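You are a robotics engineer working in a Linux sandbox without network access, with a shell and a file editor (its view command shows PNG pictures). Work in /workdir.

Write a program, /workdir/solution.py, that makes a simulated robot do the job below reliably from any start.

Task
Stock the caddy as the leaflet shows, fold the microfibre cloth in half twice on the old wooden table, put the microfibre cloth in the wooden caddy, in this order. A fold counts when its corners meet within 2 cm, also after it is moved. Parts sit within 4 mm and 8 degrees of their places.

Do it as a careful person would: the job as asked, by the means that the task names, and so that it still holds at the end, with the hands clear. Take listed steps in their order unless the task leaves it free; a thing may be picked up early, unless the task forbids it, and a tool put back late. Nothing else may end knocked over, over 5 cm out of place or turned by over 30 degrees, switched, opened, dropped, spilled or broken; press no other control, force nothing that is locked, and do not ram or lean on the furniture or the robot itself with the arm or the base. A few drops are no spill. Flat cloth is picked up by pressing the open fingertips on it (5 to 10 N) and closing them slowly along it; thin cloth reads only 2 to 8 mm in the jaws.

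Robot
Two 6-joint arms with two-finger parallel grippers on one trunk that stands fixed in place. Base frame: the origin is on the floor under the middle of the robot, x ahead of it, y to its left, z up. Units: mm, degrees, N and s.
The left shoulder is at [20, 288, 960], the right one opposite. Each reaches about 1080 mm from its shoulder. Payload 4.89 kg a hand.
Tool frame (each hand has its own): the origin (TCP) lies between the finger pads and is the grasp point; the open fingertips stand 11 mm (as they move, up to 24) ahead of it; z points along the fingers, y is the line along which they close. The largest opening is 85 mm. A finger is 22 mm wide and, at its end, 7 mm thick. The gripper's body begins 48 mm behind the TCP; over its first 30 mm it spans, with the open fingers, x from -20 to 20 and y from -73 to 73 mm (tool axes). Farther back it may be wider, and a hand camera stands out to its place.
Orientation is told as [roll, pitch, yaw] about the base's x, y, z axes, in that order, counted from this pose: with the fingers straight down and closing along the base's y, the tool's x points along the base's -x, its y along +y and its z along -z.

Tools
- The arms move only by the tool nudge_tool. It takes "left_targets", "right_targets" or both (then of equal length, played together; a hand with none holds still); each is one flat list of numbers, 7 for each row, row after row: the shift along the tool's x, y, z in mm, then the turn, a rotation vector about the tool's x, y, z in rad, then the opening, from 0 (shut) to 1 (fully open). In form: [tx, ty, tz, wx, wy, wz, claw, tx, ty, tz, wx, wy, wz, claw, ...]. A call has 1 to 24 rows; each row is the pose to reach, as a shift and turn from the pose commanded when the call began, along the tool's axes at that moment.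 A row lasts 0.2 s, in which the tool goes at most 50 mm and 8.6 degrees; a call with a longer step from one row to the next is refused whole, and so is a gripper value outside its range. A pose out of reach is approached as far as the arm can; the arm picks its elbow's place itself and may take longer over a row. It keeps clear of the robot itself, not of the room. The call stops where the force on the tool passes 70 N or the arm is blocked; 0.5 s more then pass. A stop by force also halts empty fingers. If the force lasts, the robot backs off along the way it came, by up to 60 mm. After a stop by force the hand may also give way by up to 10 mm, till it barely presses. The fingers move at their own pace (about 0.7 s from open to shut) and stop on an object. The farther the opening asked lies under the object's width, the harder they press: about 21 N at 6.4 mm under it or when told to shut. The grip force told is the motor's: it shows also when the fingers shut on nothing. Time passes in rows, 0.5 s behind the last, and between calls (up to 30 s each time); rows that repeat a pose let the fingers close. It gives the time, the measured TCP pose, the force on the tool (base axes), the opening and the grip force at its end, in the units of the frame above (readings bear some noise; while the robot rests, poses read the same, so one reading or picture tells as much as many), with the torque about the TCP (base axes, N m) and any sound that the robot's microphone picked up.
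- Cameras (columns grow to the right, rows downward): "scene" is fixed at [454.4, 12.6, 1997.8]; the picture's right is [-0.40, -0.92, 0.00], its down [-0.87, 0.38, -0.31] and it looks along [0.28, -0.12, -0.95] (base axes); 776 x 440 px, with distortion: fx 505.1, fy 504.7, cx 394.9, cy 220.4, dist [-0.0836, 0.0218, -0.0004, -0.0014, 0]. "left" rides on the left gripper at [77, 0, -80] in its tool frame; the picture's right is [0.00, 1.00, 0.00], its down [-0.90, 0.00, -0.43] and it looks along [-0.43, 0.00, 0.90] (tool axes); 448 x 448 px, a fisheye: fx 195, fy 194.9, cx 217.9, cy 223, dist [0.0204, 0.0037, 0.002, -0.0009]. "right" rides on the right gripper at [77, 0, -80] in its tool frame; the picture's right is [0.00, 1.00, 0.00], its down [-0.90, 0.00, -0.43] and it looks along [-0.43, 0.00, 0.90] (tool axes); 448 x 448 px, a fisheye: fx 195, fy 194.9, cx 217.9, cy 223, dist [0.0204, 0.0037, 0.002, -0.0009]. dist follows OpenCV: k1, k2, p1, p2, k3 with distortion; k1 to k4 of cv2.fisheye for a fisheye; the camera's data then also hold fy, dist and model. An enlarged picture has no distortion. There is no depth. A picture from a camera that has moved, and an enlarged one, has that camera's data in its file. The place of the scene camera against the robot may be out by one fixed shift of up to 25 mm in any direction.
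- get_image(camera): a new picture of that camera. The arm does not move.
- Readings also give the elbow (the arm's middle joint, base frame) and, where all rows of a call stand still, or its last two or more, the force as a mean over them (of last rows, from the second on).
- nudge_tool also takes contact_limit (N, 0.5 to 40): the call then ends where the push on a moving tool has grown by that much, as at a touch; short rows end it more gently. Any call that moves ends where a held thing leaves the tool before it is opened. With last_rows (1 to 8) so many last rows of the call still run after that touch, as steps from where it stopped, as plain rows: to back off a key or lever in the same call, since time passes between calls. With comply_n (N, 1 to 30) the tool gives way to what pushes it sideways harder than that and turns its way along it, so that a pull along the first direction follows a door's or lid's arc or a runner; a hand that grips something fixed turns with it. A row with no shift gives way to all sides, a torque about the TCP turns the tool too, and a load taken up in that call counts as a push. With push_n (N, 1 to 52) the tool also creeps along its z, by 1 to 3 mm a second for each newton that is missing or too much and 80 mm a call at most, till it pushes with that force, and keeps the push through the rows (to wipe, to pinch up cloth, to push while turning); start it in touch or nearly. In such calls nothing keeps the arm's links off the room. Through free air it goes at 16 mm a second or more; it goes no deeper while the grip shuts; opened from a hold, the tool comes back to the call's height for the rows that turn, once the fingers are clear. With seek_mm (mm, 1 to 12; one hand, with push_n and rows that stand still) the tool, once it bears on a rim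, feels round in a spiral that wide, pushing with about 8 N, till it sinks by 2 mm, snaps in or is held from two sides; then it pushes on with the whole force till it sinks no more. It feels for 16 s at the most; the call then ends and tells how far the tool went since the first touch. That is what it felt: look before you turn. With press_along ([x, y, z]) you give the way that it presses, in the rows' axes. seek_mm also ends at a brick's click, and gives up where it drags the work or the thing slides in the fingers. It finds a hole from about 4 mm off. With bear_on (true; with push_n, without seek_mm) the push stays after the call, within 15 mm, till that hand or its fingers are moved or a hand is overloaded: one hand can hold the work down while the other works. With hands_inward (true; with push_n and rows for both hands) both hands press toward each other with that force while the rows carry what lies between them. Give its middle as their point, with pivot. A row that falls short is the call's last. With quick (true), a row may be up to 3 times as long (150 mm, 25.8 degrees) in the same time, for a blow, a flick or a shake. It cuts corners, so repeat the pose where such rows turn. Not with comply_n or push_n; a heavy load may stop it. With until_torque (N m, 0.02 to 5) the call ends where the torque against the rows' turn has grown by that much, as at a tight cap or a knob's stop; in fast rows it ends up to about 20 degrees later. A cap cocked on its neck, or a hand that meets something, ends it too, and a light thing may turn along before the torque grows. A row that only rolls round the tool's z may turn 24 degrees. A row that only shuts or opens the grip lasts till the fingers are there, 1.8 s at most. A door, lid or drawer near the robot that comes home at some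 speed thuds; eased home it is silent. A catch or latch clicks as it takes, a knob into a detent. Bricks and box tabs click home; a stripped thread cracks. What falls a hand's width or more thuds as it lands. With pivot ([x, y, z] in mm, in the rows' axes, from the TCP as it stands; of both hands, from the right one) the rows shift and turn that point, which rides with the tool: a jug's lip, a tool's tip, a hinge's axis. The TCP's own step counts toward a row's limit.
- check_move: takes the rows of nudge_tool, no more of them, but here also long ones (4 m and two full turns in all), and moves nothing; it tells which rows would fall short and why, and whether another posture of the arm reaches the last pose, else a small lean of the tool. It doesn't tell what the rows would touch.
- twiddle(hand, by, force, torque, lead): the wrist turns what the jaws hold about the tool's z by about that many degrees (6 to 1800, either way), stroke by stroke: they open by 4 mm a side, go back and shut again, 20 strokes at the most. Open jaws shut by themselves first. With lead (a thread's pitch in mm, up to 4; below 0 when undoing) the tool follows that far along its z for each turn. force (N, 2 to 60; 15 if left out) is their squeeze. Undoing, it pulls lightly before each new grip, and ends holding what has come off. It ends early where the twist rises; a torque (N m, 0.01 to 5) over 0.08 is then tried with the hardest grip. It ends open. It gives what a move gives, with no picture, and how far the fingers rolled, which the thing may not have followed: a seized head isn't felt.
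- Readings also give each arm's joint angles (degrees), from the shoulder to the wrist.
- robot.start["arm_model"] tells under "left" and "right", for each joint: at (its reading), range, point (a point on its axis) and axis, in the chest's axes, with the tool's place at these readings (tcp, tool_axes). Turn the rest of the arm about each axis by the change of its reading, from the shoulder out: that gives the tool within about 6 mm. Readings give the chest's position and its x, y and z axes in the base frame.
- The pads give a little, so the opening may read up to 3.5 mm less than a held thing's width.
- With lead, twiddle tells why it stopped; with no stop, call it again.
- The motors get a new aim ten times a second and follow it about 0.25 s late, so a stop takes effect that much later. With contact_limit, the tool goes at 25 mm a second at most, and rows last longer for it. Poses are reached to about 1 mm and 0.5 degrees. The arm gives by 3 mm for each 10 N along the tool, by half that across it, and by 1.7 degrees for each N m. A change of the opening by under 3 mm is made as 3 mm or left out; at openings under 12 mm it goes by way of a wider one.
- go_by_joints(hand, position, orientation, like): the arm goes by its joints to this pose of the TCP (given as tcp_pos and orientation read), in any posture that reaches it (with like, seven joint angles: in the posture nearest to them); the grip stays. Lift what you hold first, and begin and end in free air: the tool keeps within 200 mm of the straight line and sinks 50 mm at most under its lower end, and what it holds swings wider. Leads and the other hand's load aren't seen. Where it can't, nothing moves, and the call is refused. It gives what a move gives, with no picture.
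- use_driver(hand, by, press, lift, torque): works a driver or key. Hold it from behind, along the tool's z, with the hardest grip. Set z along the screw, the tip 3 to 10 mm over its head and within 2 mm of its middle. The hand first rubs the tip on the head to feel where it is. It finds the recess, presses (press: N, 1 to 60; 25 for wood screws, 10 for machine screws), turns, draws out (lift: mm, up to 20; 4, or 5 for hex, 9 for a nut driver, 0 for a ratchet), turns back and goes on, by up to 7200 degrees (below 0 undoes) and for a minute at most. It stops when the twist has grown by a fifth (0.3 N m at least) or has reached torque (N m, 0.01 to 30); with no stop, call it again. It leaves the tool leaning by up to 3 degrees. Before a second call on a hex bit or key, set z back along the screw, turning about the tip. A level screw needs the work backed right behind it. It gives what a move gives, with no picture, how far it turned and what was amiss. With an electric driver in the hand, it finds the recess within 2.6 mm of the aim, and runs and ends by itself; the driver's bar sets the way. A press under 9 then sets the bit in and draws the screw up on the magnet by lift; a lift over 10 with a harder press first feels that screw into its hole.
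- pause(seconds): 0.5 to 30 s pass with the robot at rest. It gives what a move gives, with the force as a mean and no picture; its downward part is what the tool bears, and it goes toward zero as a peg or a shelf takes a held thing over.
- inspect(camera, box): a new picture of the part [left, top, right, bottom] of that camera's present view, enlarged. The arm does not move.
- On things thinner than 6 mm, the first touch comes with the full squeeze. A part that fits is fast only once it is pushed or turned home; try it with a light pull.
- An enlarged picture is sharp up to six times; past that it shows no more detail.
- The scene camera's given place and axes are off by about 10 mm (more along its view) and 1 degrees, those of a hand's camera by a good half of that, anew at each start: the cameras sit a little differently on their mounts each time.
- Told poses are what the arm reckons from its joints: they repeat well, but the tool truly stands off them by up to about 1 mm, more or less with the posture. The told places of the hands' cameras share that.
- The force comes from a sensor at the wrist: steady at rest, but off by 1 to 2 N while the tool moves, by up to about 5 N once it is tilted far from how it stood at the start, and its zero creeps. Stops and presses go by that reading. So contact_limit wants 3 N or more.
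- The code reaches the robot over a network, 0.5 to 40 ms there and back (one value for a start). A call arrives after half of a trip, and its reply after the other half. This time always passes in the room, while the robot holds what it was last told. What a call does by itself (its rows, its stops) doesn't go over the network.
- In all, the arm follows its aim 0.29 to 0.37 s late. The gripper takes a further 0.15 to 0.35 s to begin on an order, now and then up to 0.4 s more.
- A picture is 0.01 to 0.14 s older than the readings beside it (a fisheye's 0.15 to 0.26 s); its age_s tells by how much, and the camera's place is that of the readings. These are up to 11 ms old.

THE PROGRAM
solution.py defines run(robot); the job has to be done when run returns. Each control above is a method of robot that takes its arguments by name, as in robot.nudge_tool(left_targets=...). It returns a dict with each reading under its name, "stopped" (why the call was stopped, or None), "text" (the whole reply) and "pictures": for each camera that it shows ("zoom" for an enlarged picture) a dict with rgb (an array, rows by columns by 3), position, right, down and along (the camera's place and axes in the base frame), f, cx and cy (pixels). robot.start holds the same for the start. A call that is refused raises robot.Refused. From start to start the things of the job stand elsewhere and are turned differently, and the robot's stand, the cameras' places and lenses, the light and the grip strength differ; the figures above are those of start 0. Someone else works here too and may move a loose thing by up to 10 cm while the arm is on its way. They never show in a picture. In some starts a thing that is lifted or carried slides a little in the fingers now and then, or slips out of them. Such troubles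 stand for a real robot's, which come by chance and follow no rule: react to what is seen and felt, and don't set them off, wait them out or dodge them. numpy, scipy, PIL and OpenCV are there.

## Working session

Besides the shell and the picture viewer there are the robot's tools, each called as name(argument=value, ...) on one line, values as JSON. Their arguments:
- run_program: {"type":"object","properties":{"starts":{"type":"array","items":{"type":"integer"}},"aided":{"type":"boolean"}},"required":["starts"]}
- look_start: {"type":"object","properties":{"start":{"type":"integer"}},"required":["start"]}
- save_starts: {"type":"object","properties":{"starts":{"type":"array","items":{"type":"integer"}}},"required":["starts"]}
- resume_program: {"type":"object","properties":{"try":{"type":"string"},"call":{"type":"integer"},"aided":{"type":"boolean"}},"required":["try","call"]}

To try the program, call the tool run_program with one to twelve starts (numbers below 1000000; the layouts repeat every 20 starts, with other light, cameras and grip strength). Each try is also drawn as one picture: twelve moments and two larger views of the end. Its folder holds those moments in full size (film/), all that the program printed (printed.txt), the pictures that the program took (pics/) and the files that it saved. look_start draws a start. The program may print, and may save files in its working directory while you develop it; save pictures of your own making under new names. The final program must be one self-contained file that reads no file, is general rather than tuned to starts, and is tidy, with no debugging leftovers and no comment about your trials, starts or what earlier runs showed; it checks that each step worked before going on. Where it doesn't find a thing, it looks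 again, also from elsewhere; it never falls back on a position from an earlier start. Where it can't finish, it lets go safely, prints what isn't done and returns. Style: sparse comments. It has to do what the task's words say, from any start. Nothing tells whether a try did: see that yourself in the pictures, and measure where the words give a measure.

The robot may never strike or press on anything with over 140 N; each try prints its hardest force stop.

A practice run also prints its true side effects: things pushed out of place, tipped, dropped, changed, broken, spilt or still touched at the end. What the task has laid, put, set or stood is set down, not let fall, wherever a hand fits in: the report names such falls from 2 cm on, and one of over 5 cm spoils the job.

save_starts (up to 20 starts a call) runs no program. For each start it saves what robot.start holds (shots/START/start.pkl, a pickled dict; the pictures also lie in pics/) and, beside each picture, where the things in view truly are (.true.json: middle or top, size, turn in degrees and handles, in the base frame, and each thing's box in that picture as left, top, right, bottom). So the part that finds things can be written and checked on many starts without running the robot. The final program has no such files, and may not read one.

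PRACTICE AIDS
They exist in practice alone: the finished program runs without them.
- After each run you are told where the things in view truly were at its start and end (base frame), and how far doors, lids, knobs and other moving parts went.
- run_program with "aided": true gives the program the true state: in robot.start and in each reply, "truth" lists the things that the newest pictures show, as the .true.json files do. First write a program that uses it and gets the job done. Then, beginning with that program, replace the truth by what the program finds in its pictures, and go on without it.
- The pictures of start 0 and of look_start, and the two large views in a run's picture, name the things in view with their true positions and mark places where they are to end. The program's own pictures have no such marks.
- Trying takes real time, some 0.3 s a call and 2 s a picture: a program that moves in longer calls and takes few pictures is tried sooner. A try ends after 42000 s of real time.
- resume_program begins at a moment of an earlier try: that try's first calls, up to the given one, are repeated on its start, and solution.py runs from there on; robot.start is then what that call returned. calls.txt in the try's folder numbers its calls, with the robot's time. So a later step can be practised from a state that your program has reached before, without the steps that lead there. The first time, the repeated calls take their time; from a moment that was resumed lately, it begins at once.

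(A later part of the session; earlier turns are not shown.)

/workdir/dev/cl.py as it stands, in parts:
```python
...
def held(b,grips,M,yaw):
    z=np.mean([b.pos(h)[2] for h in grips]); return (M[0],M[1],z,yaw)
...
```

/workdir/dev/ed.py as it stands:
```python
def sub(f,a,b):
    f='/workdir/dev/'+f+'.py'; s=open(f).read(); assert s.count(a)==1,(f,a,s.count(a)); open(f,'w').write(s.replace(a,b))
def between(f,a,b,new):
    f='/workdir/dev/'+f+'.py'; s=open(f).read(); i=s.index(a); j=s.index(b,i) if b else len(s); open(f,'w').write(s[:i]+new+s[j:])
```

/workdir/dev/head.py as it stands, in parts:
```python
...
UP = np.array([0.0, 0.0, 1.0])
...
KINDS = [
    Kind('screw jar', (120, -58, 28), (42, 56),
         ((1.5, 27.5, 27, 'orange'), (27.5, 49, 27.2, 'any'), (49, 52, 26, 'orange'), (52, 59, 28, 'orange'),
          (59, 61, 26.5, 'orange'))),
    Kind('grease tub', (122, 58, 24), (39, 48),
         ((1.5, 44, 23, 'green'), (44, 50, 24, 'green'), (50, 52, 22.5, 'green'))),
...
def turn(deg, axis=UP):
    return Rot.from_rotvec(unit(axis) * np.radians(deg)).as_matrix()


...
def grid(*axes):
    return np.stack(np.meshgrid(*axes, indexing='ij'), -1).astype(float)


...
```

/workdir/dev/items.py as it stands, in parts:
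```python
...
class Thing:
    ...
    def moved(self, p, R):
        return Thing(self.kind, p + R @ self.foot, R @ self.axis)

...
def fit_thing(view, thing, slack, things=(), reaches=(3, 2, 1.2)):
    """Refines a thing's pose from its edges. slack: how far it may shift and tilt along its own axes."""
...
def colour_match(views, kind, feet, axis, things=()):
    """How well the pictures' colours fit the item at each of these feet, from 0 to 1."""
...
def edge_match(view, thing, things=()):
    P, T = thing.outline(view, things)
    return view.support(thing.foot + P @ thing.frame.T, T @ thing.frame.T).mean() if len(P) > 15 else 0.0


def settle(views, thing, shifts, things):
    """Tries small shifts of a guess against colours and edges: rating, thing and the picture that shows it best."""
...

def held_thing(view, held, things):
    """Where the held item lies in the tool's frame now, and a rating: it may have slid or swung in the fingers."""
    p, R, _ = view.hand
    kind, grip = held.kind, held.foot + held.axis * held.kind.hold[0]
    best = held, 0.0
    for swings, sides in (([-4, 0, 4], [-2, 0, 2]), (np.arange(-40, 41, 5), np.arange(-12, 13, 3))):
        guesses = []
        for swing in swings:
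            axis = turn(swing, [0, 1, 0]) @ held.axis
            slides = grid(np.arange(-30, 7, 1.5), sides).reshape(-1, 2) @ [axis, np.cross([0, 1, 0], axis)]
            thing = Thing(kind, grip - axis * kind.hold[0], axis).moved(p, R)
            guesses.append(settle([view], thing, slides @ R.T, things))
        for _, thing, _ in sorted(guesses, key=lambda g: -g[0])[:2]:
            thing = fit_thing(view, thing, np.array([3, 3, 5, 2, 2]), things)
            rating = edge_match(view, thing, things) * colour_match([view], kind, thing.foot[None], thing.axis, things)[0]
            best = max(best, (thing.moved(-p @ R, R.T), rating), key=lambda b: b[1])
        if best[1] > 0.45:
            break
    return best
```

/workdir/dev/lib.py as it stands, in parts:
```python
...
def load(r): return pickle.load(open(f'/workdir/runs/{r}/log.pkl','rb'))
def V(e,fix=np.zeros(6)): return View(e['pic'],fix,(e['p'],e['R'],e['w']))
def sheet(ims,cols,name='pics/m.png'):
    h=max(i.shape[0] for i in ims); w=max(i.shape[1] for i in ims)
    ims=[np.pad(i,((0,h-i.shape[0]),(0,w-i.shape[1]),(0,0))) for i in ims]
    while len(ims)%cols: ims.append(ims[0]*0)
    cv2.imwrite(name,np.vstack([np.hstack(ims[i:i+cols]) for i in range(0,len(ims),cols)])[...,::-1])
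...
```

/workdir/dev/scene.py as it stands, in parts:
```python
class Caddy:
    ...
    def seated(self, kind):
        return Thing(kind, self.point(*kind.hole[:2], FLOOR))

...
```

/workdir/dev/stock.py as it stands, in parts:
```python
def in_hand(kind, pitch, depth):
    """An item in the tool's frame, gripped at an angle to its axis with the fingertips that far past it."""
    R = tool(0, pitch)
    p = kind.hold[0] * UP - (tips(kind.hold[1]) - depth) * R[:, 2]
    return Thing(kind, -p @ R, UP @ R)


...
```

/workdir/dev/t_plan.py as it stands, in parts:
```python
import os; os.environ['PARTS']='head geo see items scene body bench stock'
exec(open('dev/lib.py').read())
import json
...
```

run_program(starts=[2,19,21,23,24,25,26,27], aided=true)

```text
start 2: the program ran to its end; ended at 228 s after 120 calls; force stops 0; side effects: cd brush on the floor; picture: runs/018_start2/film.png
truly, at the start (base frame, mm): wooden caddy middle [631.0, -246.0, 765.0], turned -91.0 degrees; orange screw jar middle [488.0, -464.0, 780.0], turned 3.0 degrees; green grease tub middle [612.0, -403.0, 776.0], turned -90.0 degrees; blue cleaner can middle [855.0, -442.0, 806.0], turned 109.0 degrees; yellow oil bottle middle [487.0, -388.0, 801.0], turned 18.0 degrees; small black torch middle [702.0, -410.0, 809.0], turned 39.0 degrees; red round brush middle [553.0, -385.0, 803.0], turned -89.0 degrees; microfibre cloth middle [661.0, 97.0, 753.0], its own corners [[479.0, 248.0, 754.0], [510.0, -73.0, 753.0], [832.0, -49.0, 754.0], [801.0, 273.0, 753.0]], 100% lying open; old wooden table top [840.0, 100.0, 750.0], turned -90.0 degrees; wooden caddy top [576.0, -245.0, 756.0], turned -91.0 degrees; leaflet middle [1005.0, -156.0, 883.0], turned -101.0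 degrees
truly, at the end (base frame, mm): wooden caddy middle [631.0, -246.0, 765.0], turned -91.0 degrees; orange screw jar middle [749.0, -306.0, 786.0], turned -5.0 degrees; green grease tub middle [754.0, -191.0, 782.0], turned -88.0 degrees; blue cleaner can middle [707.0, -247.0, 812.0], turned 109.0 degrees; yellow oil bottle middle [698.0, -323.0, 807.0], turned -87.0 degrees; small black torch middle [768.0, -248.0, 815.0], turned 39.0 degrees; red round brush middle [699.0, -815.0, 11.0], turned 119.0 degrees; microfibre cloth middle [661.0, 97.0, 753.0], its own corners [[479.0, 248.0, 754.0], [510.0, -73.0, 753.0], [832.0, -49.0, 754.0], [801.0, 273.0, 753.0]], 100% lying open; old wooden table top [840.0, 100.0, 750.0], turned -90.0 degrees; wooden caddy top [576.0, -245.0, 756.0], turned -91.0 degrees; vice jaw middle [440.0, 580.0, 820.0], slid to 0.0 (shut 0.0, open 80.0); vice screw bar middle [365.0, 580.0, 796.0], turned to 0.0 degrees (shut 0.0, open 200.0); tumbler middle [750.0, 450.0, 796.0], turned -90.0 degrees
truly, parts that move: vice jaw slides from 0 (shut) to 80 (open) mm: 0 at the start, 0 to 0 on the way, 0 at the end; vice screw bar turns from 0 (shut) to 200 (open) degrees: 0 at the start, 0 to 0 on the way, 0 at the end
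^^^^^^^^^^^^^^^^^^^^^^^^^^
  File "solution.py", line 843, in locate
    spots = spots[(hint > 0.3) | (np.linalg.norm((spots - near)[:, :2], axis=1) < 20)]
                                                  ~~~~~~^~~~~~
ValueError: operands could not be broadcast together with shapes (20996,3) (2,) 

cpu 34.299159523

start 19: the program ran to its end; ended at 118 s after 59 calls; force stops 0; side effects: none; picture: runs/018_start19/film.png
truly, at the start (base frame, mm): wooden caddy middle [762.0, -96.0, 765.0], turned -91.0 degrees; orange screw jar middle [629.0, -278.0, 780.0], turned -50.0 degrees; green grease tub middle [830.0, -306.0, 776.0], turned -79.0 degrees; blue cleaner can middle [987.0, -277.0, 806.0], turned 95.0 degrees; yellow oil bottle middle [896.0, -319.0, 801.0], turned -89.0 degrees; small black torch middle [913.0, -247.0, 809.0], turned -14.0 degrees; red round brush middle [756.0, -321.0, 803.0], turned -90.0 degrees; microfibre cloth middle [772.0, 272.0, 753.0], its own corners [[642.0, 469.0, 754.0], [579.0, 152.0, 753.0], [895.0, 83.0, 754.0], [958.0, 400.0, 753.0]], 100% lying open; old wooden table top [940.0, 250.0, 750.0], turned -90.0 degrees; wooden caddy top [707.0, -95.0, 756.0], turned -91.0 degrees
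truly, at the end (base frame, mm): wooden caddy middle [762.0, -96.0, 765.0], turned -91.0 degrees; orange screw jar middle [880.0, -156.0, 786.0], turned -64.0 degrees; green grease tub middle [885.0, -40.0, 782.0], turned -86.0 degrees; blue cleaner can middle [987.0, -277.0, 806.0], turned 95.0 degrees; yellow oil bottle middle [896.0, -319.0, 801.0], turned -89.0 degrees; small black torch middle [913.0, -247.0, 809.0], turned -14.0 degrees; red round brush middle [756.0, -321.0, 803.0], turned -90.0 degrees; microfibre cloth middle [772.0, 272.0, 753.0], its own corners [[642.0, 469.0, 754.0], [579.0, 152.0, 753.0], [895.0, 83.0, 754.0], [958.0, 400.0, 753.0]], 100% lying open; old wooden table top [940.0, 250.0, 750.0], turned -90.0 degrees; wooden caddy top [707.0, -95.0, 756.0], turned -91.0 degrees; vice jaw middle [540.0, 730.0, 820.0], slid to 0.0 (shut 0.0, open 80.0); vice screw bar middle [465.0, 730.0, 796.0], turned to 0.0 degrees (shut 0.0, open 200.0)
truly, parts that move: vice jaw slides from 0 (shut) to 80 (open) mm: 0 at the start, 0 to 0 on the way, 0 at the end; vice screw bar turns from 0 (shut) to 200 (open) degrees: 0 at the start, 0 to 0 on the way, 0 at the end
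^^^^^^^^^^^^^^^^^^^^^^^^^^
  File "solution.py", line 843, in locate
    spots = spots[(hint > 0.3) | (np.linalg.norm((spots - near)[:, :2], axis=1) < 20)]
                                                  ~~~~~~^~~~~~
ValueError: operands could not be broadcast together with shapes (25883,3) (2,) 

cpu 22.064838927

start 21: the program ran to its end; ended at 246 s after 133 calls; force stops 0; side effects: none; picture: runs/018_start21/film.png
truly, at the start (base frame, mm): wooden caddy middle [698.0, -45.0, 765.0], turned -90.0 degrees; orange screw jar middle [534.0, -260.0, 780.0], turned -48.0 degrees; green grease tub middle [734.0, -195.0, 776.0], turned 138.0 degrees; blue cleaner can middle [920.0, -193.0, 806.0], turned 117.0 degrees; yellow oil bottle middle [842.0, -247.0, 801.0], turned -49.0 degrees; small black torch middle [916.0, -115.0, 809.0], turned 91.0 degrees; red round brush middle [605.0, -225.0, 803.0], turned -70.0 degrees; microfibre cloth middle [760.0, 253.0, 753.0], its own corners [[575.0, 400.0, 754.0], [613.0, 79.0, 753.0], [934.0, 111.0, 754.0], [896.0, 432.0, 753.0]], 100% lying open; old wooden table top [890.0, 300.0, 750.0], turned -90.0 degrees; wooden caddy top [643.0, -45.0, 756.0], turned -90.0 degrees
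truly, at the end (base frame, mm): wooden caddy middle [698.0, -45.0, 765.0], turned -90.0 degrees; orange screw jar middle [818.0, -103.0, 786.0], turned -49.0 degrees; green grease tub middle [820.0, 13.0, 782.0], turned 138.0 degrees; blue cleaner can middle [774.0, -46.0, 812.0], turned 139.0 degrees; yellow oil bottle middle [767.0, -121.0, 807.0], turned 87.0 degrees; small black torch middle [835.0, -44.0, 815.0], turned 86.0 degrees; red round brush middle [767.0, 31.0, 809.0], turned 34.0 degrees; microfibre cloth middle [760.0, 253.0, 753.0], its own corners [[575.0, 400.0, 754.0], [613.0, 79.0, 753.0], [934.0, 111.0, 754.0], [896.0, 432.0, 753.0]], 100% lying open; old wooden table top [890.0, 300.0, 750.0], turned -90.0 degrees; wooden caddy top [643.0, -45.0, 756.0], turned -90.0 degrees; vice jaw middle [490.0, 780.0, 820.0], slid to 0.0 (shut 0.0, open 80.0); vice screw bar middle [415.0, 780.0, 796.0], turned to 0.0 degrees (shut 0.0, open 200.0); leaflet middle [1098.0, 178.0, 883.0], turned -100.0 degrees
truly, parts that move: vice jaw slides from 0 (shut) to 80 (open) mm: 0 at the start, 0 to 0 on the way, 0 at the end; vice screw bar turns from 0 (shut) to 200 (open) degrees: 0 at the start, 0 to 0 on the way, 0 at the end
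cpu 33.745860119

start 23: the program ran to its end; ended at 287 s after 156 calls; force stops 0; side effects: none; picture: runs/018_start23/film.png
truly, at the start (base frame, mm): wooden caddy middle [668.0, -184.0, 765.0], turned -92.0 degrees; orange screw jar middle [842.0, -378.0, 780.0], turned -126.0 degrees; green grease tub middle [531.0, -407.0, 776.0], turned -71.0 degrees; blue cleaner can middle [654.0, -363.0, 806.0], turned -85.0 degrees; yellow oil bottle middle [725.0, -339.0, 801.0], turned 103.0 degrees; small black torch middle [462.0, -405.0, 809.0], turned -10.0 degrees; red round brush middle [686.0, -415.0, 803.0], turned -128.0 degrees; microfibre cloth middle [697.0, 112.0, 753.0], its own corners [[503.0, 248.0, 754.0], [561.0, -70.0, 753.0], [879.0, -19.0, 754.0], [822.0, 299.0, 753.0]], 100% lying open; old wooden table top [840.0, 150.0, 750.0], turned -90.0 degrees; wooden caddy top [614.0, -181.0, 756.0], turned -92.0 degrees
truly, at the end (base frame, mm): wooden caddy middle [668.0, -184.0, 765.0], turned -92.0 degrees; orange screw jar middle [785.0, -247.0, 786.0], turned -126.0 degrees; green grease tub middle [792.0, -131.0, 782.0], turned -75.0 degrees; blue cleaner can middle [744.0, -188.0, 812.0], turned -85.0 degrees; yellow oil bottle middle [733.0, -263.0, 807.0], turned -129.0 degrees; small black torch middle [806.0, -188.0, 815.0], turned -10.0 degrees; red round brush middle [739.0, -111.0, 809.0], turned 158.0 degrees; microfibre cloth middle [697.0, 112.0, 753.0], its own corners [[503.0, 248.0, 754.0], [561.0, -70.0, 753.0], [879.0, -19.0, 754.0], [822.0, 299.0, 753.0]], 100% lying open; old wooden table top [840.0, 150.0, 750.0], turned -90.0 degrees; wooden caddy top [614.0, -181.0, 756.0], turned -92.0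 degrees; vice jaw middle [440.0, 630.0, 820.0], slid to 0.0 (shut 0.0, open 80.0); vice screw bar middle [365.0, 630.0, 796.0], turned to 0.0 degrees (shut 0.0, open 200.0); leaflet middle [1000.0, 0.0, 883.0], turned -100.0 degrees; tumbler middle [750.0, 500.0, 796.0], turned -90.0 degrees
truly, parts that move: vice jaw slides from 0 (shut) to 80 (open) mm: 0 at the start, 0 to 0 on the way, 0 at the end; vice screw bar turns from 0 (shut) to 200 (open) degrees: 0 at the start, 0 to 0 on the way, 0 at the end
cpu 40.762116178

start 24: the program ran to its end; ended at 246 s after 126 calls; force stops 0; side effects: none; picture: runs/018_start24/film.png
truly, at the start (base frame, mm): wooden caddy middle [690.0, -135.0, 765.0], turned -87.0 degrees; orange screw jar middle [495.0, -327.0, 780.0], turned 145.0 degrees; green grease tub middle [587.0, -296.0, 776.0], turned -70.0 degrees; blue cleaner can middle [974.0, -210.0, 806.0], turned -67.0 degrees; yellow oil bottle middle [783.0, -374.0, 801.0], turned -39.0 degrees; small black torch middle [868.0, -293.0, 809.0], turned 1.0 degrees; red round brush middle [705.0, -288.0, 803.0], turned -92.0 degrees; microfibre cloth middle [668.0, 205.0, 753.0], its own corners [[465.0, 327.0, 754.0], [546.0, 14.0, 753.0], [860.0, 88.0, 754.0], [779.0, 401.0, 753.0]], 100% lying open; old wooden table top [840.0, 200.0, 750.0], turned -90.0 degrees; wooden caddy top [636.0, -138.0, 756.0], turned -87.0 degrees
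truly, at the end (base frame, mm): wooden caddy middle [690.0, -135.0, 765.0], turned -87.0 degrees; orange screw jar middle [812.0, -186.0, 786.0], turned 152.0 degrees; green grease tub middle [809.0, -71.0, 782.0], turned -71.0 degrees; blue cleaner can middle [767.0, -131.0, 812.0], turned -60.0 degrees; yellow oil bottle middle [763.0, -207.0, 807.0], turned -77.0 degrees; small black torch middle [829.0, -127.0, 815.0], turned 0.0 degrees; red round brush middle [755.0, -56.0, 809.0], turned -173.0 degrees; microfibre cloth middle [668.0, 205.0, 753.0], its own corners [[465.0, 327.0, 754.0], [546.0, 14.0, 753.0], [860.0, 88.0, 754.0], [779.0, 401.0, 753.0]], 100% lying open; old wooden table top [840.0, 200.0, 750.0], turned -90.0 degrees; wooden caddy top [636.0, -138.0, 756.0], turned -87.0 degrees; vice jaw middle [440.0, 680.0, 820.0], slid to 0.0 (shut 0.0, open 80.0); vice screw bar middle [365.0, 680.0, 796.0], turned to 0.0 degrees (shut 0.0, open 200.0); leaflet middle [1027.0, 83.0, 883.0], turned -96.0 degrees; tumbler middle [750.0, 550.0, 796.0], turned -90.0 degrees
truly, parts that move: vice jaw slides from 0 (shut) to 80 (open) mm: 0 at the start, 0 to 0 on the way, 0 at the end; vice screw bar turns from 0 (shut) to 200 (open) degrees: 0 at the start, 0 to 0 on the way, 0 at the end
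cpu 35.213475882999994

start 25: the program ran to its end; ended at 106 s after 53 calls; force stops 0; side effects: none; picture: runs/018_start25/film.png
truly, at the start (base frame, mm): wooden caddy middle [678.0, -143.0, 765.0], turned -90.0 degrees; orange screw jar middle [522.0, -328.0, 780.0], turned 2.0 degrees; green grease tub middle [644.0, -310.0, 776.0], turned -93.0 degrees; blue cleaner can middle [912.0, -333.0, 806.0], turned 153.0 degrees; yellow oil bottle middle [834.0, -379.0, 801.0], turned -28.0 degrees; small black torch middle [756.0, -325.0, 809.0], turned -168.0 degrees; red round brush middle [729.0, -375.0, 803.0], turned -81.0 degrees; microfibre cloth middle [680.0, 223.0, 753.0], its own corners [[509.0, 386.0, 754.0], [518.0, 63.0, 753.0], [841.0, 66.0, 754.0], [832.0, 389.0, 753.0]], 100% lying open; old wooden table top [840.0, 200.0, 750.0], turned -90.0 degrees; wooden caddy top [624.0, -143.0, 756.0], turned -90.0 degrees
truly, at the end (base frame, mm): wooden caddy middle [678.0, -143.0, 765.0], turned -90.0 degrees; orange screw jar middle [799.0, -200.0, 786.0], turned 2.0 degrees; green grease tub middle [647.0, -331.0, 776.0], turned -94.0 degrees; blue cleaner can middle [912.0, -333.0, 806.0], turned 153.0 degrees; yellow oil bottle middle [834.0, -379.0, 801.0], turned -28.0 degrees; small black torch middle [756.0, -325.0, 809.0], turned -168.0 degrees; red round brush middle [729.0, -375.0, 803.0], turned -81.0 degrees; microfibre cloth middle [680.0, 223.0, 753.0], its own corners [[509.0, 386.0, 754.0], [518.0, 63.0, 753.0], [841.0, 66.0, 754.0], [832.0, 389.0, 753.0]], 100% lying open; old wooden table top [840.0, 200.0, 750.0], turned -90.0 degrees; wooden caddy top [624.0, -143.0, 756.0], turned -90.0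 degrees; vice jaw middle [440.0, 680.0, 820.0], slid to 0.0 (shut 0.0, open 80.0); vice screw bar middle [365.0, 680.0, 796.0], turned to 0.0 degrees (shut 0.0, open 200.0); tumbler middle [750.0, 550.0, 796.0], turned -90.0 degrees
truly, parts that move: vice jaw slides from 0 (shut) to 80 (open) mm: 0 at the start, 0 to 0 on the way, 0 at the end; vice screw bar turns from 0 (shut) to 200 (open) degrees: 0 at the start, 0 to 0 on the way, 0 at the end
^^^^^^^^^^^^^^^^^^^^^^^^^^
  File "solution.py", line 843, in locate
    spots = spots[(hint > 0.3) | (np.linalg.norm((spots - near)[:, :2], axis=1) < 20)]
                                                  ~~~~~~^~~~~~
ValueError: operands could not be broadcast together with shapes (23892,3) (2,) 

cpu 26.237170306

start 26: the program ran to its end; ended at 244 s after 124 calls; force stops 0; side effects: none; picture: runs/018_start26/film.png
truly, at the start (base frame, mm): wooden caddy middle [722.0, -184.0, 765.0], turned -87.0 degrees; orange screw jar middle [534.0, -348.0, 780.0], turned 60.0 degrees; green grease tub middle [743.0, -342.0, 776.0], turned -72.0 degrees; blue cleaner can middle [561.0, -428.0, 806.0], turned -101.0 degrees; yellow oil bottle middle [938.0, -328.0, 801.0], turned 58.0 degrees; small black torch middle [796.0, -415.0, 809.0], turned -5.0 degrees; red round brush middle [677.0, -394.0, 803.0], turned -95.0 degrees; microfibre cloth middle [721.0, 116.0, 753.0], its own corners [[570.0, 298.0, 754.0], [543.0, -24.0, 753.0], [863.0, -59.0, 754.0], [892.0, 264.0, 753.0]], 100% lying open; old wooden table top [890.0, 150.0, 750.0], turned -90.0 degrees; wooden caddy top [668.0, -186.0, 756.0], turned -87.0 degrees
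truly, at the end (base frame, mm): wooden caddy middle [722.0, -184.0, 765.0], turned -87.0 degrees; orange screw jar middle [845.0, -235.0, 786.0], turned 59.0 degrees; green grease tub middle [842.0, -120.0, 782.0], turned -72.0 degrees; blue cleaner can middle [799.0, -181.0, 812.0], turned -101.0 degrees; yellow oil bottle middle [795.0, -257.0, 807.0], turned 13.0 degrees; small black torch middle [860.0, -176.0, 815.0], turned -5.0 degrees; red round brush middle [788.0, -106.0, 809.0], turned -170.0 degrees; microfibre cloth middle [721.0, 116.0, 753.0], its own corners [[570.0, 298.0, 754.0], [543.0, -24.0, 753.0], [863.0, -59.0, 754.0], [892.0, 264.0, 753.0]], 100% lying open; old wooden table top [890.0, 150.0, 750.0], turned -90.0 degrees; wooden caddy top [668.0, -186.0, 756.0], turned -87.0 degrees; vice jaw middle [490.0, 630.0, 820.0], slid to 0.0 (shut 0.0, open 80.0); vice screw bar middle [415.0, 630.0, 796.0], turned to 0.0 degrees (shut 0.0, open 200.0); leaflet middle [1054.0, -37.0, 883.0], turned -92.0 degrees
truly, parts that move: vice jaw slides from 0 (shut) to 80 (open) mm: 0 at the start, 0 to 0 on the way, 0 at the end; vice screw bar turns from 0 (shut) to 200 (open) degrees: 0 at the start, 0 to 0 on the way, 0 at the end
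cpu 41.258170699000004

start 27: the program ran to its end; ended at 199 s after 102 calls; force stops 0; side effects: none; picture: runs/018_start27/film.png
truly, at the start (base frame, mm): wooden caddy middle [748.0, -131.0, 765.0], turned -89.0 degrees; orange screw jar middle [688.0, -296.0, 780.0], turned 10.0 degrees; green grease tub middle [828.0, -351.0, 776.0], turned 2.0 degrees; blue cleaner can middle [762.0, -304.0, 806.0], turned -98.0 degrees; yellow oil bottle middle [910.0, -367.0, 801.0], turned -10.0 degrees; small black torch middle [855.0, -276.0, 809.0], turned -133.0 degrees; red round brush middle [769.0, -367.0, 803.0], turned -93.0 degrees; microfibre cloth middle [753.0, 187.0, 753.0], its own corners [[569.0, 336.0, 754.0], [604.0, 15.0, 753.0], [926.0, 43.0, 754.0], [891.0, 365.0, 753.0]], 100% lying open; old wooden table top [940.0, 200.0, 750.0], turned -90.0 degrees; wooden caddy top [694.0, -132.0, 756.0], turned -89.0 degrees
truly, at the end (base frame, mm): wooden caddy middle [748.0, -131.0, 765.0], turned -89.0 degrees; orange screw jar middle [869.0, -186.0, 786.0], turned 25.0 degrees; green grease tub middle [869.0, -71.0, 782.0], turned 17.0 degrees; blue cleaner can middle [823.0, -129.0, 812.0], turned -79.0 degrees; yellow oil bottle middle [819.0, -205.0, 807.0], turned -17.0 degrees; small black torch middle [856.0, -276.0, 809.0], turned -132.0 degrees; red round brush middle [769.0, -367.0, 803.0], turned -93.0 degrees; microfibre cloth middle [753.0, 187.0, 753.0], its own corners [[569.0, 336.0, 754.0], [604.0, 15.0, 753.0], [926.0, 43.0, 754.0], [891.0, 365.0, 753.0]], 100% lying open; old wooden table top [940.0, 200.0, 750.0], turned -90.0 degrees; wooden caddy top [694.0, -132.0, 756.0], turned -89.0 degrees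; vice jaw middle [540.0, 680.0, 820.0], slid to 0.0 (shut 0.0, open 80.0); vice screw bar middle [465.0, 680.0, 796.0], turned to 0.0 degrees (shut 0.0, open 200.0); leaflet middle [1087.0, -85.0, 883.0], turned -97.0 degrees
truly, parts that move: vice jaw slides from 0 (shut) to 80 (open) mm: 0 at the start, 0 to 0 on the way, 0 at the end; vice screw bar turns from 0 (shut) to 200 (open) degrees: 0 at the start, 0 to 0 on the way, 0 at the end
^^^^^^^^^^^^^^^^^^^^^^^^^^
  File "solution.py", line 843, in locate
    spots = spots[(hint > 0.3) | (np.linalg.norm((spots - near)[:, :2], axis=1) < 20)]
                                                  ~~~~~~^~~~~~
ValueError: operands could not be broadcast together with shapes (25883,3) (2,) 

cpu 29.561908639000002
```

```bash
cd /workdir; for s in 2 19 21 23 24 25 26 27; do echo "== $s"; grep -n "RETRY\|STOP\|TRUTH\|heard\|seek\|reach" runs/018_start$s/notes.txt | cut -c1-170; done; tail -32 runs/018_start2/notes.txt | head -18 | cut -c1-150;  for s in 19 25 27; do echo == $s; grep -B7 RETRY runs/018_start$s/notes.txt | cut -c1-150; done
```

```text
== 2
88:114   220    TRUTH moved red round brush [553.0, -385.0, 804.0] [640.0, -418.0, 764.0] 91
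89:114   220    STOP stopped in row 10 (right hand): the held thing left the tool; the commanded pose is now the measured one [565.1, -366.9, 959.8]
90:114   220     heard thud
91:114   220 RETRY brush it slipped from the fingers
92:115   222    TRUTH moved red round brush [640.0, -418.0, 764.0] [662.0, -750.0, 11.0] 90
93:115   222     heard thud, thud
94:116   223    TRUTH moved red round brush [662.0, -750.0, 11.0] [688.0, -796.0, 11.0] 90
95:117   226    TRUTH moved red round brush [688.0, -796.0, 11.0] [699.0, -815.0, 11.0] 90
== 19
42: 53   110 RETRY cleaner can it is not where it was
43: 56   116     right hand out of reach, approached as far as the arm can row 8 (row 8: joint 3 at its end (1 is at the shoulder); short by 7.0 mm and 7.0 degrees)
== 21
== 23
14: 18    47    TRUTH moved orange screw jar [842.0, -378.0, 780.0] [743.0, -386.0, 780.0] 0
49: 59   120    TRUTH moved green grease tub [603.0, -181.0, 810.0] [603.0, -182.0, 782.0] 1
63: 77   149    TRUTH moved green grease tub [792.0, -131.0, 811.0] [792.0, -131.0, 782.0] 1
== 24
93:122   240 seek [ 2.6  4.8 11.2] [-3.9, -3.5, 7.7]
== 25
36: 47    97    TRUTH moved green grease tub [644.0, -309.0, 776.0] [647.0, -331.0, 776.0] 0
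37: 47    97    STOP stopped in row 5 (right hand): the held thing left the tool; the commanded pose is now the measured one [643.7, -308.8, 895.2]
38: 47    97 RETRY grease tub it slipped from the fingers
== 26
== 27
75: 96   191    STOP stopped in row 5 (right hand): the held thing left the tool; the commanded pose is now the measured one [854.9, -276.6, 944.8]
76: 96   191 RETRY torch it slipped from the fingers
107   207 caddy 0.89 [ 631.1 -245.4   -0.8  778.6] err [0.1 0.6 0.2]
107   207 locate brush 1 15 0.67 [ 553.5 -383.6  803.5] tilt 0.00 err [0.5 1.4 0.5] 0
107   207 plan 28.64 (0, 0)
110   211 caddy 0.95 [ 630.5 -245.8   -0.8  778.6] err [-0.5  0.2  0.2]
110   211 locate brush 1 15 0.65 [ 553.1 -384.1  803.5] tilt 0.00 err [0.1 0.9 0.5] 0
113   218 grip 21.60 41.80 [-0.1, -0.8, 0.5]
113   218 travel 23.00 [ 553.4 -384.2  959. ] 0.00 [ 700.6 -170.9  959. ]
114   220    TRUTH moved red round brush [553.0, -385.0, 804.0] [640.0, -418.0, 764.0] 91
114   220    STOP stopped in row 10 (right hand): the held thing left the tool; the commanded pose is now the measured one [565.1, -366.9, 959.8]
114   220     heard thud
114   220 RETRY brush it slipped from the fingers
115   222    TRUTH moved red round brush [640.0, -418.0, 764.0] [662.0, -750.0, 11.0] 90
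115   222     heard thud, thud
116   223    TRUTH moved red round brush [662.0, -750.0, 11.0] [688.0, -796.0, 11.0] 90
117   226    TRUTH moved red round brush [688.0, -796.0, 11.0] [699.0, -815.0, 11.0] 90
118   226 caddy 0.83 [ 630.9 -245.8   -1.   778.6] err [-0.1  0.2 -0. ]
120   228 caddy 0.80 [ 631.1 -245.5   -0.9  778.6] err [0.1 0.5 0.1]
120   228 Traceback (most recent call last):
== 19
 48    98 lower 0.07 [0.2, -0.2, -0.2]
 50   102 ===== cleaner can
 50   102 plan 19.42 (0, 24)
 50   102 travel 23.20 [882.7 -38.4 931.6] -70.00 [ 983.5 -272.5  932.5]
 53   110 caddy 0.00 [759.9 -96.1  -1.1 779.7] err [-2.1 -0.1 -0.1]
 53   110 locate cleaner can 1 15 0.28 [ 985.6 -276.   806. ] tilt 0.00 err [-1.4  1.   0. ] 0
 53   110 locate cleaner can 1 130 0.28 [ 985.6 -276.   806. ] tilt 0.00 err [-1.4  1.   0. ] 0
 53   110 RETRY cleaner can it is not where it was
== 25
 40    83 plan 21.00 (0, 0)
 43    90 caddy 0.70 [ 677.3 -141.     0.1  779.2] err [-0.7  2.   0.1]
 43    90 locate grease tub 1 15 0.83 [ 644.1 -309.1  776. ] tilt 0.00 err [0.1 0.9 0. ] 0
 46    96 grip 46.40 25.90 [0.1, 0.4, 4.6]
 46    96 travel 23.80 [ 644.6 -309.   905.5] 0.00 [799.7 -82.7 905.5]
 47    97    TRUTH moved green grease tub [644.0, -309.0, 776.0] [647.0, -331.0, 776.0] 0
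 47    97    STOP stopped in row 5 (right hand): the held thing left the tool; the commanded pose is now the measured one [643.7, -308.8, 895.2]
 47    97 RETRY grease tub it slipped from the fingers
== 27
 89   180 locate torch 1 15 0.83 [ 856.3 -275.3  808.8] tilt 0.00 err [ 1.3  0.7 -0.2] 0
 89   180 plan 29.29 (0, 12)
 92   184 caddy 0.84 [ 748.  -130.5    1.3  779.9] err [-0.   0.5  0.3]
 92   184 locate torch 1 15 0.84 [ 857.3 -275.3  808.8] tilt 0.00 err [ 2.3  0.7 -0.2] 0
 95   189 grip 30.30 19.90 [0.6, -0.8, 0.6]
 95   189 travel 23.40 [ 854.7 -276.2  986.3] 0.00 [ 883.5 -127.6  986.3]
 96   191    STOP stopped in row 5 (right hand): the held thing left the tool; the commanded pose is now the measured one [854.9, -276.6, 944.8]
 96   191 RETRY torch it slipped from the fingers
```

```bash
cd /workdir && sed -n 84,96p runs/018_start24/notes.txt | cut -c1-150; sed -n 9,20p runs/018_start23/notes.txt | cut -c1-150;  sed -n 36,52p runs/018_start23/notes.txt | cut -c1-150; cat runs/018_start*/notes.txt | grep " held 0" | awk '{print $4}' | sort | head -8 | tr '\n' ' '; echo;  cat runs/018_start*/notes.txt | grep " held 0" | python -c "
import sys,re,numpy as np
for l in sys.stdin:
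    v=np.array(re.findall(r'\[([^\]]*)\]',l)[0].split(),float)
    if np.abs(v).max()>1.8: print(l.strip()[:140])"
```

```text
107   201 plan 30.50 (0, 0)
110   205 caddy 0.82 [ 688.5 -134.2    2.9  778.7] err [-1.5  0.8 -0.1]
110   205 locate brush 1 15 0.67 [ 703.3 -287.1  803.5] tilt 0.00 err [-1.7  0.9  0.5] 0
113   211 grip 22.00 39.10 [0.0, -0.7, 0.3]
113   211 travel 22.80 [ 703.6 -287.1  900.2] -70.00 [753.7 -55.  900.2]
115   217 caddy 0.80 [ 688.7 -134.4    2.9  778.7] err [-1.3  0.6 -0.1]
116   217 held 0.50 [-0.7  0.4 30.4] [ 1.2 -0.3  0. ] [754.  -54.3 856.6] tilt 1.60 err [-1.   0.7 15.6] 1
119   220 caddy 0.81 [ 688.8 -134.4    2.9  778.7] err [-1.2  0.6 -0.1]
121   223 lower 15.77 [0.2, -0.7, 0.0]
122   240 seek [ 2.6  4.8 11.2] [-3.9, -3.5, 7.7]
 14    27 plan 23.45 (0, 0)
 14    27 travel 25.00 [ 685.9  -60.6 1069.7] 0.00 [ 844.2 -378.2  900.7]
 16    41 caddy 0.99 [ 669.  -183.4   -2.4  781. ] err [ 1.   0.6 -0.4]
 16    41 locate screw jar 1 15 0.76 [ 843.9 -377.6  780.5] tilt 0.00 err [1.9 0.4 0.5] 0
 16    41 plan 23.99 (0, 0)
 18    47    TRUTH moved orange screw jar [842.0, -378.0, 780.0] [743.0, -386.0, 780.0] 0
 19    47 caddy 0.96 [ 669.3 -183.    -2.5  781. ] err [ 1.3  1.  -0.5]
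 19    47 locate screw jar 1 15 0.00
 19    47 locate screw jar 1 130 0.37 [ 743.3 -386.5  780.5] tilt 0.00 err [ 0.3 -0.5  0.5] 0
 19    47 plan 10.73 (0, 12)
 19    47 travel 25.00 [ 844.2 -377.9  904.9] 0.00 [ 744.9 -387.4  907.1]
 21    53 caddy 0.97 [ 669.1 -183.8   -2.3  781. ] err [ 1.1  0.2 -0.3]
 39    90 plan 15.39 (0, 0)
 42    96 caddy 0.50 [ 668.7 -183.9   -2.5  781. ] err [ 0.7  0.1 -0.5]
 42    96 locate grease tub 1 15 0.75 [ 531.4 -407.9  776. ] tilt 0.00 err [ 0.4 -0.9  0. ] 0
 45   102 grip 47.20 30.10 [0.1, 0.3, -0.5]
 45   102 travel 23.00 [ 531.  -407.9  944.9] 0.00 [ 792.8 -131.3  944.9]
 48   110 caddy 0.87 [ 669.3 -183.7   -2.5  781. ] err [ 1.3  0.3 -0.5]
 49   110 held 0.79 [ 0.9  0.4 -2.5] [ 3.3 -0.   0.1] [ 796.7 -131.2  922. ] tilt 3.30 err [1.7 0.8 3. ] 0
 50   110 caddy 0.87 [ 669.3 -183.8   -2.5  781. ] err [ 1.3  0.2 -0.5]
 51   110 held 0.80 [ 0.  -0.1  1.1] [-2.3  0.5 -0.1] [ 796.1 -132.1  921. ] tilt 1.10 err [ 1.1 -0.1  2. ] 0
 51   110 travel 25.00 [ 794.5 -132.8  943.5] 0.00 [ 602.3 -181.8  843.5]
 53   114 caddy 0.93 [ 669.7 -184.    -2.5  781. ] err [ 1.7  0.  -0.5]
 54   114 held 0.71 [-0.2  0.2 -0.7] [ 1.3 -0.9  0. ] [ 603.9 -179.   822.7] tilt 1.80 err [ 1.9 -0.   2.7] 1
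 57   117 caddy 0.98 [ 669.6 -184.1   -2.5  781. ] err [ 1.6 -0.1 -0.5]
 59   120    TRUTH moved green grease tub [603.0, -181.0, 810.0] [603.0, -182.0, 782.0] 1
 59   120 lower 2.51 [0.3, 0.4, 0.0]
 61   124 plan 20.93 (0, 0)
 61   124 travel 25.00 [ 602.5 -183.5  915.1] 0.00 [ 604.7 -181.5  907.8]
0.47 0.50 0.50 0.59 0.62 0.62 0.63 0.65 
43    96 held 0.71 [ 0.2  0.1 10.2] [ 0.3 -1.   0. ] [ 753.9 -187.7  890.7] tilt 1.10 err [ 0.9  0.3 -1.3] 1
98   191 held 0.73 [ 0.6 -0.6  2.1] [-1.   0.1  0. ] [ 769.9 -247.   930.9] tilt 1.10 err [ 1.9  1.  -2.1] 0
84   165 held 0.70 [ 0.4 -2.8  3.2] [-5.2  2.2 -0.1] [ 762.1 -121.1  902.6] tilt 5.50 err [-1.9 -1.1 -1.4] 4
102   194 held 0.65 [ 1.6 -0.9  2.6] [-2.   0.1 -0.4] [834.7 -42.1 932. ] tilt 2.10 err [-0.3  0.9 -1. ] 2
121   229 held 0.59 [-4.8  2.  15.2] [ 5.5 -1.3  0.3] [765.4  33.  933.4] tilt 5.70 err [  0.4   1.  -13.6] 0
124   232 held 0.62 [ 3.6 -0.4 -2.5] [-2.5  1.  -0.2] [766.   32.5 891.1] tilt 2.50 err [-1.   2.5 -9.9] 5
49   110 held 0.79 [ 0.9  0.4 -2.5] [ 3.3 -0.   0.1] [ 796.7 -131.2  922. ] tilt 3.30 err [1.7 0.8 3. ] 0
72   142 held 0.82 [-0.2  0.9 -2.1] [ 1.9 -0.7  0. ] [ 795.1 -131.4  824.2] tilt 1.80 err [ 1.1 -0.4  2.2] 0
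128   237 held 0.72 [2.2 0.1 0. ] [-1.7  0.2  0. ] [ 806.5 -190.4  975.9] tilt 1.50 err [ 1.5  0.6 -0.1] 0
80   155 held 0.71 [-0.1  0.3  1.9] [-2.3  0.9  0. ] [ 762.8 -204.2  904.3] tilt 2.20 err [ 0.8  2.8 -1.7] 1
116   217 held 0.50 [-0.7  0.4 30.4] [ 1.2 -0.3  0. ] [754.  -54.3 856.6] tilt 1.60 err [-1.   0.7 15.6] 1
115   227 held 0.74 [-0.4  0.5 -2.2] [-0.2 -0.7  0. ] [ 787.4 -104.8  949.5] tilt 0.50 err [ 0.4 -0.8  2.5] 0
80   164 held 0.78 [ 1.3 -0.3 -2.5] [-2.6  0.5  1.3] [ 819.1 -203.9  968. ] tilt 3.10 err [2.1 0.1 2. ] 0
```

```bash
cd /workdir && cat > dev/t_held.py <<'E'
import os; os.environ['PARTS']='head geo see items scene body bench stock'
exec(open('dev/lib.py').read())
ims=[]
for a in sys.argv[1:]:
    r,n=a.split(':'); L,T=load(r)
    for e in L:
        if e['n']==int(n):
            im=cv2.resize(e['pic']['rgb'],(400,400),interpolation=cv2.INTER_AREA); cv2.putText(im,f"{a} f{e['pic']['f']:.0f}",(3,14),0,.5,(0,255,255),1); ims.append(im)
sheet(ims,4)
E
python dev/t_held.py 018_start21:121 018_start21:124 018_start24:116 018_start23:49 018_start21:84 018_start19:53 018_start23:19 018_start23:128
```

```text
(no output)
```

View /workdir/pics/m.png

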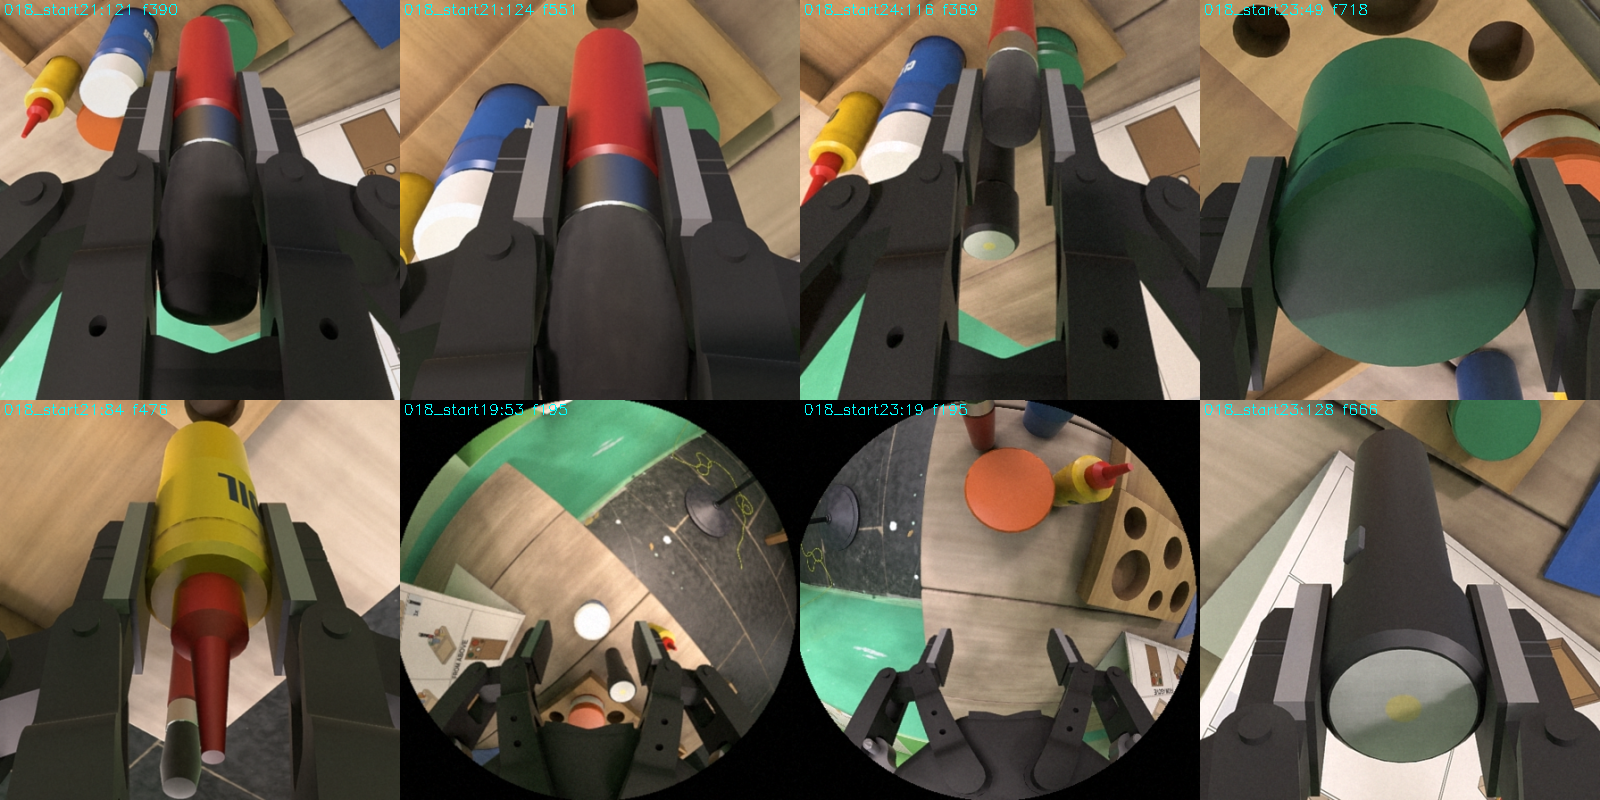

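```bash
cd /workdir && python - <<'E'
exec(open('/workdir/dev/ed.py').read())
between('items',"def held_thing",None,'''def held_thing(view, held, things):
    """Where the held item lies in the tool's frame now, and a rating: it may have slid or swung in the fingers."""
    p, R, _ = view.hand
    kind = held.kind
    grip = held.foot - held.axis * (held.foot[2] - 14) / held.axis[2] if held.axis[2] < -0.7 else held.middle
    best = held, 0.0
    for swings, sides in (([-5, -2.5, 0, 2.5, 5], [0]), (np.arange(-40, 41, 5), np.arange(-12, 13, 3))):
        guesses = [held.moved(p, R)]
        for swing in swings:
            S = turn(swing, [0, 1, 0])
            thing = held.moved(grip - S @ grip, S)
            slides = grid(np.arange(kind.hold[0] - held.length - 8, 7), sides).reshape(-1, 2)
            slides = slides @ [thing.axis, np.cross([0, 1, 0], thing.axis)] @ R.T
            guesses.append(settle([view], thing.moved(p, R), slides, things)[:2])
        for thing in guesses[:1] + [g[1] for g in sorted(guesses[1:], key=lambda g: -g[0])[:3]]:
            for slack in ([1, 1, 1, 0, 0], [1, 1, 1, 0.6, 0.6]):
                thing = fit_thing(view, thing, np.array(slack), things, (2, 1.2))
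                colours = colour_match([view], kind, thing.foot[None], thing.axis, things)[0]
                now = thing.moved(-p @ R, R.T)
                rating = edge_match(view, thing, things) * np.sqrt(colours)
                best = max(best, (now, rating - min(0.12, 1.2 * np.linalg.norm(now.axis - held.axis))), key=lambda b: b[1])
        if best[1] > 0.5:
            break
    return best
''')
E
cat > dev/t_held2.py <<'E'
import os; os.environ['PARTS']='head geo see items scene body bench stock'
exec(open('dev/lib.py').read())
res=[]
for r in sys.argv[1:]:
    L,T=load(r); cad=Caddy(T['pose'])
    for e in L:
        if not e['tag'].startswith('held'): continue
        p,R=e['p'],e['R']; tr=[t for t in e['truth'] if kind(t['name']) and 'oil can' not in t['name'] and 'centre' in t and np.linalg.norm(t['centre']-p)<70]
        if not tr: continue
        t=min(tr,key=lambda t:np.linalg.norm(t['centre']-p)); k=kind(t['name'])
        pit=min((0,-12,12,-24,24,-34,34),key=lambda a:np.linalg.norm(in_hand(k,a,10).axis-UP@R)); h=in_hand(k,pit,10)
        v=V(e,T['fix']); t0=time.time()
        g,q=held_thing(v,h,[cad]+[cad.seated(o) for o in KINDS[:KINDS.index(k)]]); w=g.moved(p,R)
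        err=w.middle-t['centre']; tilt=np.degrees(np.arccos(min(1,w.axis[2]))); res.append([*err,tilt-t['tilt'],q,time.time()-t0])
        if np.abs(g.foot-h.foot).max()>2 or q<.6 or abs(tilt-t['tilt'])>1.6: print(r,e['n'],k.name,pit,'z%.0f q%.2f'%(w.foot[2],q),(g.foot-h.foot).round(1),'err',err.round(1),'tilt %.1f'%tilt,t['tilt'])
res=np.array(res); print(len(res),res.mean(0),res.std(0))
E
python dev/t_held2.py 017_start0 017_start17 018_start2 018_start19 018_start21 & python dev/t_held2.py 018_start2{3,4,5,6,7}; wait
```

```text
018_start23 109 oil bottle 0 z856 q0.72 [-1.4 -0.7 -0.7] err [3.2 1.4 0.5] tilt 1.9 0
018_start24 62 cleaner can -24 z855 q0.58 [ 0.2  0.1 -0.8] err [-1.3  1.2 -0. ] tilt 1.3 1
018_start24 80 oil bottle 0 z853 q0.69 [0.3 0.4 2.2] err [ 0.9  2.9 -1.8] tilt 2.2 1
018_start24 116 brush 0 z788 q0.75 [-2.6  0.4 46. ] err [-0.3  0.2  0.4] tilt 3.0 1
27 [0.47 0.1  0.65 0.46 0.78 0.28] [1.2  1.02 0.92 0.63 0.07 0.03]
017_start0 70 cleaner can 0 z787 q0.74 [ 2.  -0.2  0.4] err [ 0.2 -0.1 -0.6] tilt 2.0 0
017_start0 108 torch 0 z786 q0.80 [4.1 1.5 0.3] err [ 0.4  0.9 -0.4] tilt 1.8 1
017_start17 63 cleaner can -34 z854 q0.70 [-1.6  1.3  1.8] err [-2.4 -0.8 -1. ] tilt 2.6 0
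017_start17 66 cleaner can -34 z836 q0.73 [-1.7  0.9  2.2] err [-2.2 -0.3 -0.4] tilt 0.8 3
017_start17 70 cleaner can -34 z788 q0.71 [-1.3  1.1  1.7] err [-2.2 -1.3 -0.4] tilt 0.3 2
017_start17 108 torch 0 z788 q0.84 [4.1 0.2 1.2] err [-1.8 -0.4 -1.4] tilt 1.4 1
018_start2 43 grease tub 0 z865 q0.78 [ 0.2 -0.3 10.7] err [ 0.8  0.4 -1.4] tilt 0.2 1
018_start2 98 torch 0 z872 q0.77 [ 0.4 -0.6  3.4] err [ 2.   1.  -2.3] tilt 1.2 0
018_start21 102 torch 12 z873 q0.70 [ 2.3 -0.8  2.7] err [-0.4  0.8 -1.1] tilt 2.6 2
41 [-0.24  0.63 -0.19  0.22  0.78  0.27] [1.27 0.78 0.96 0.84 0.07 0.02]
```

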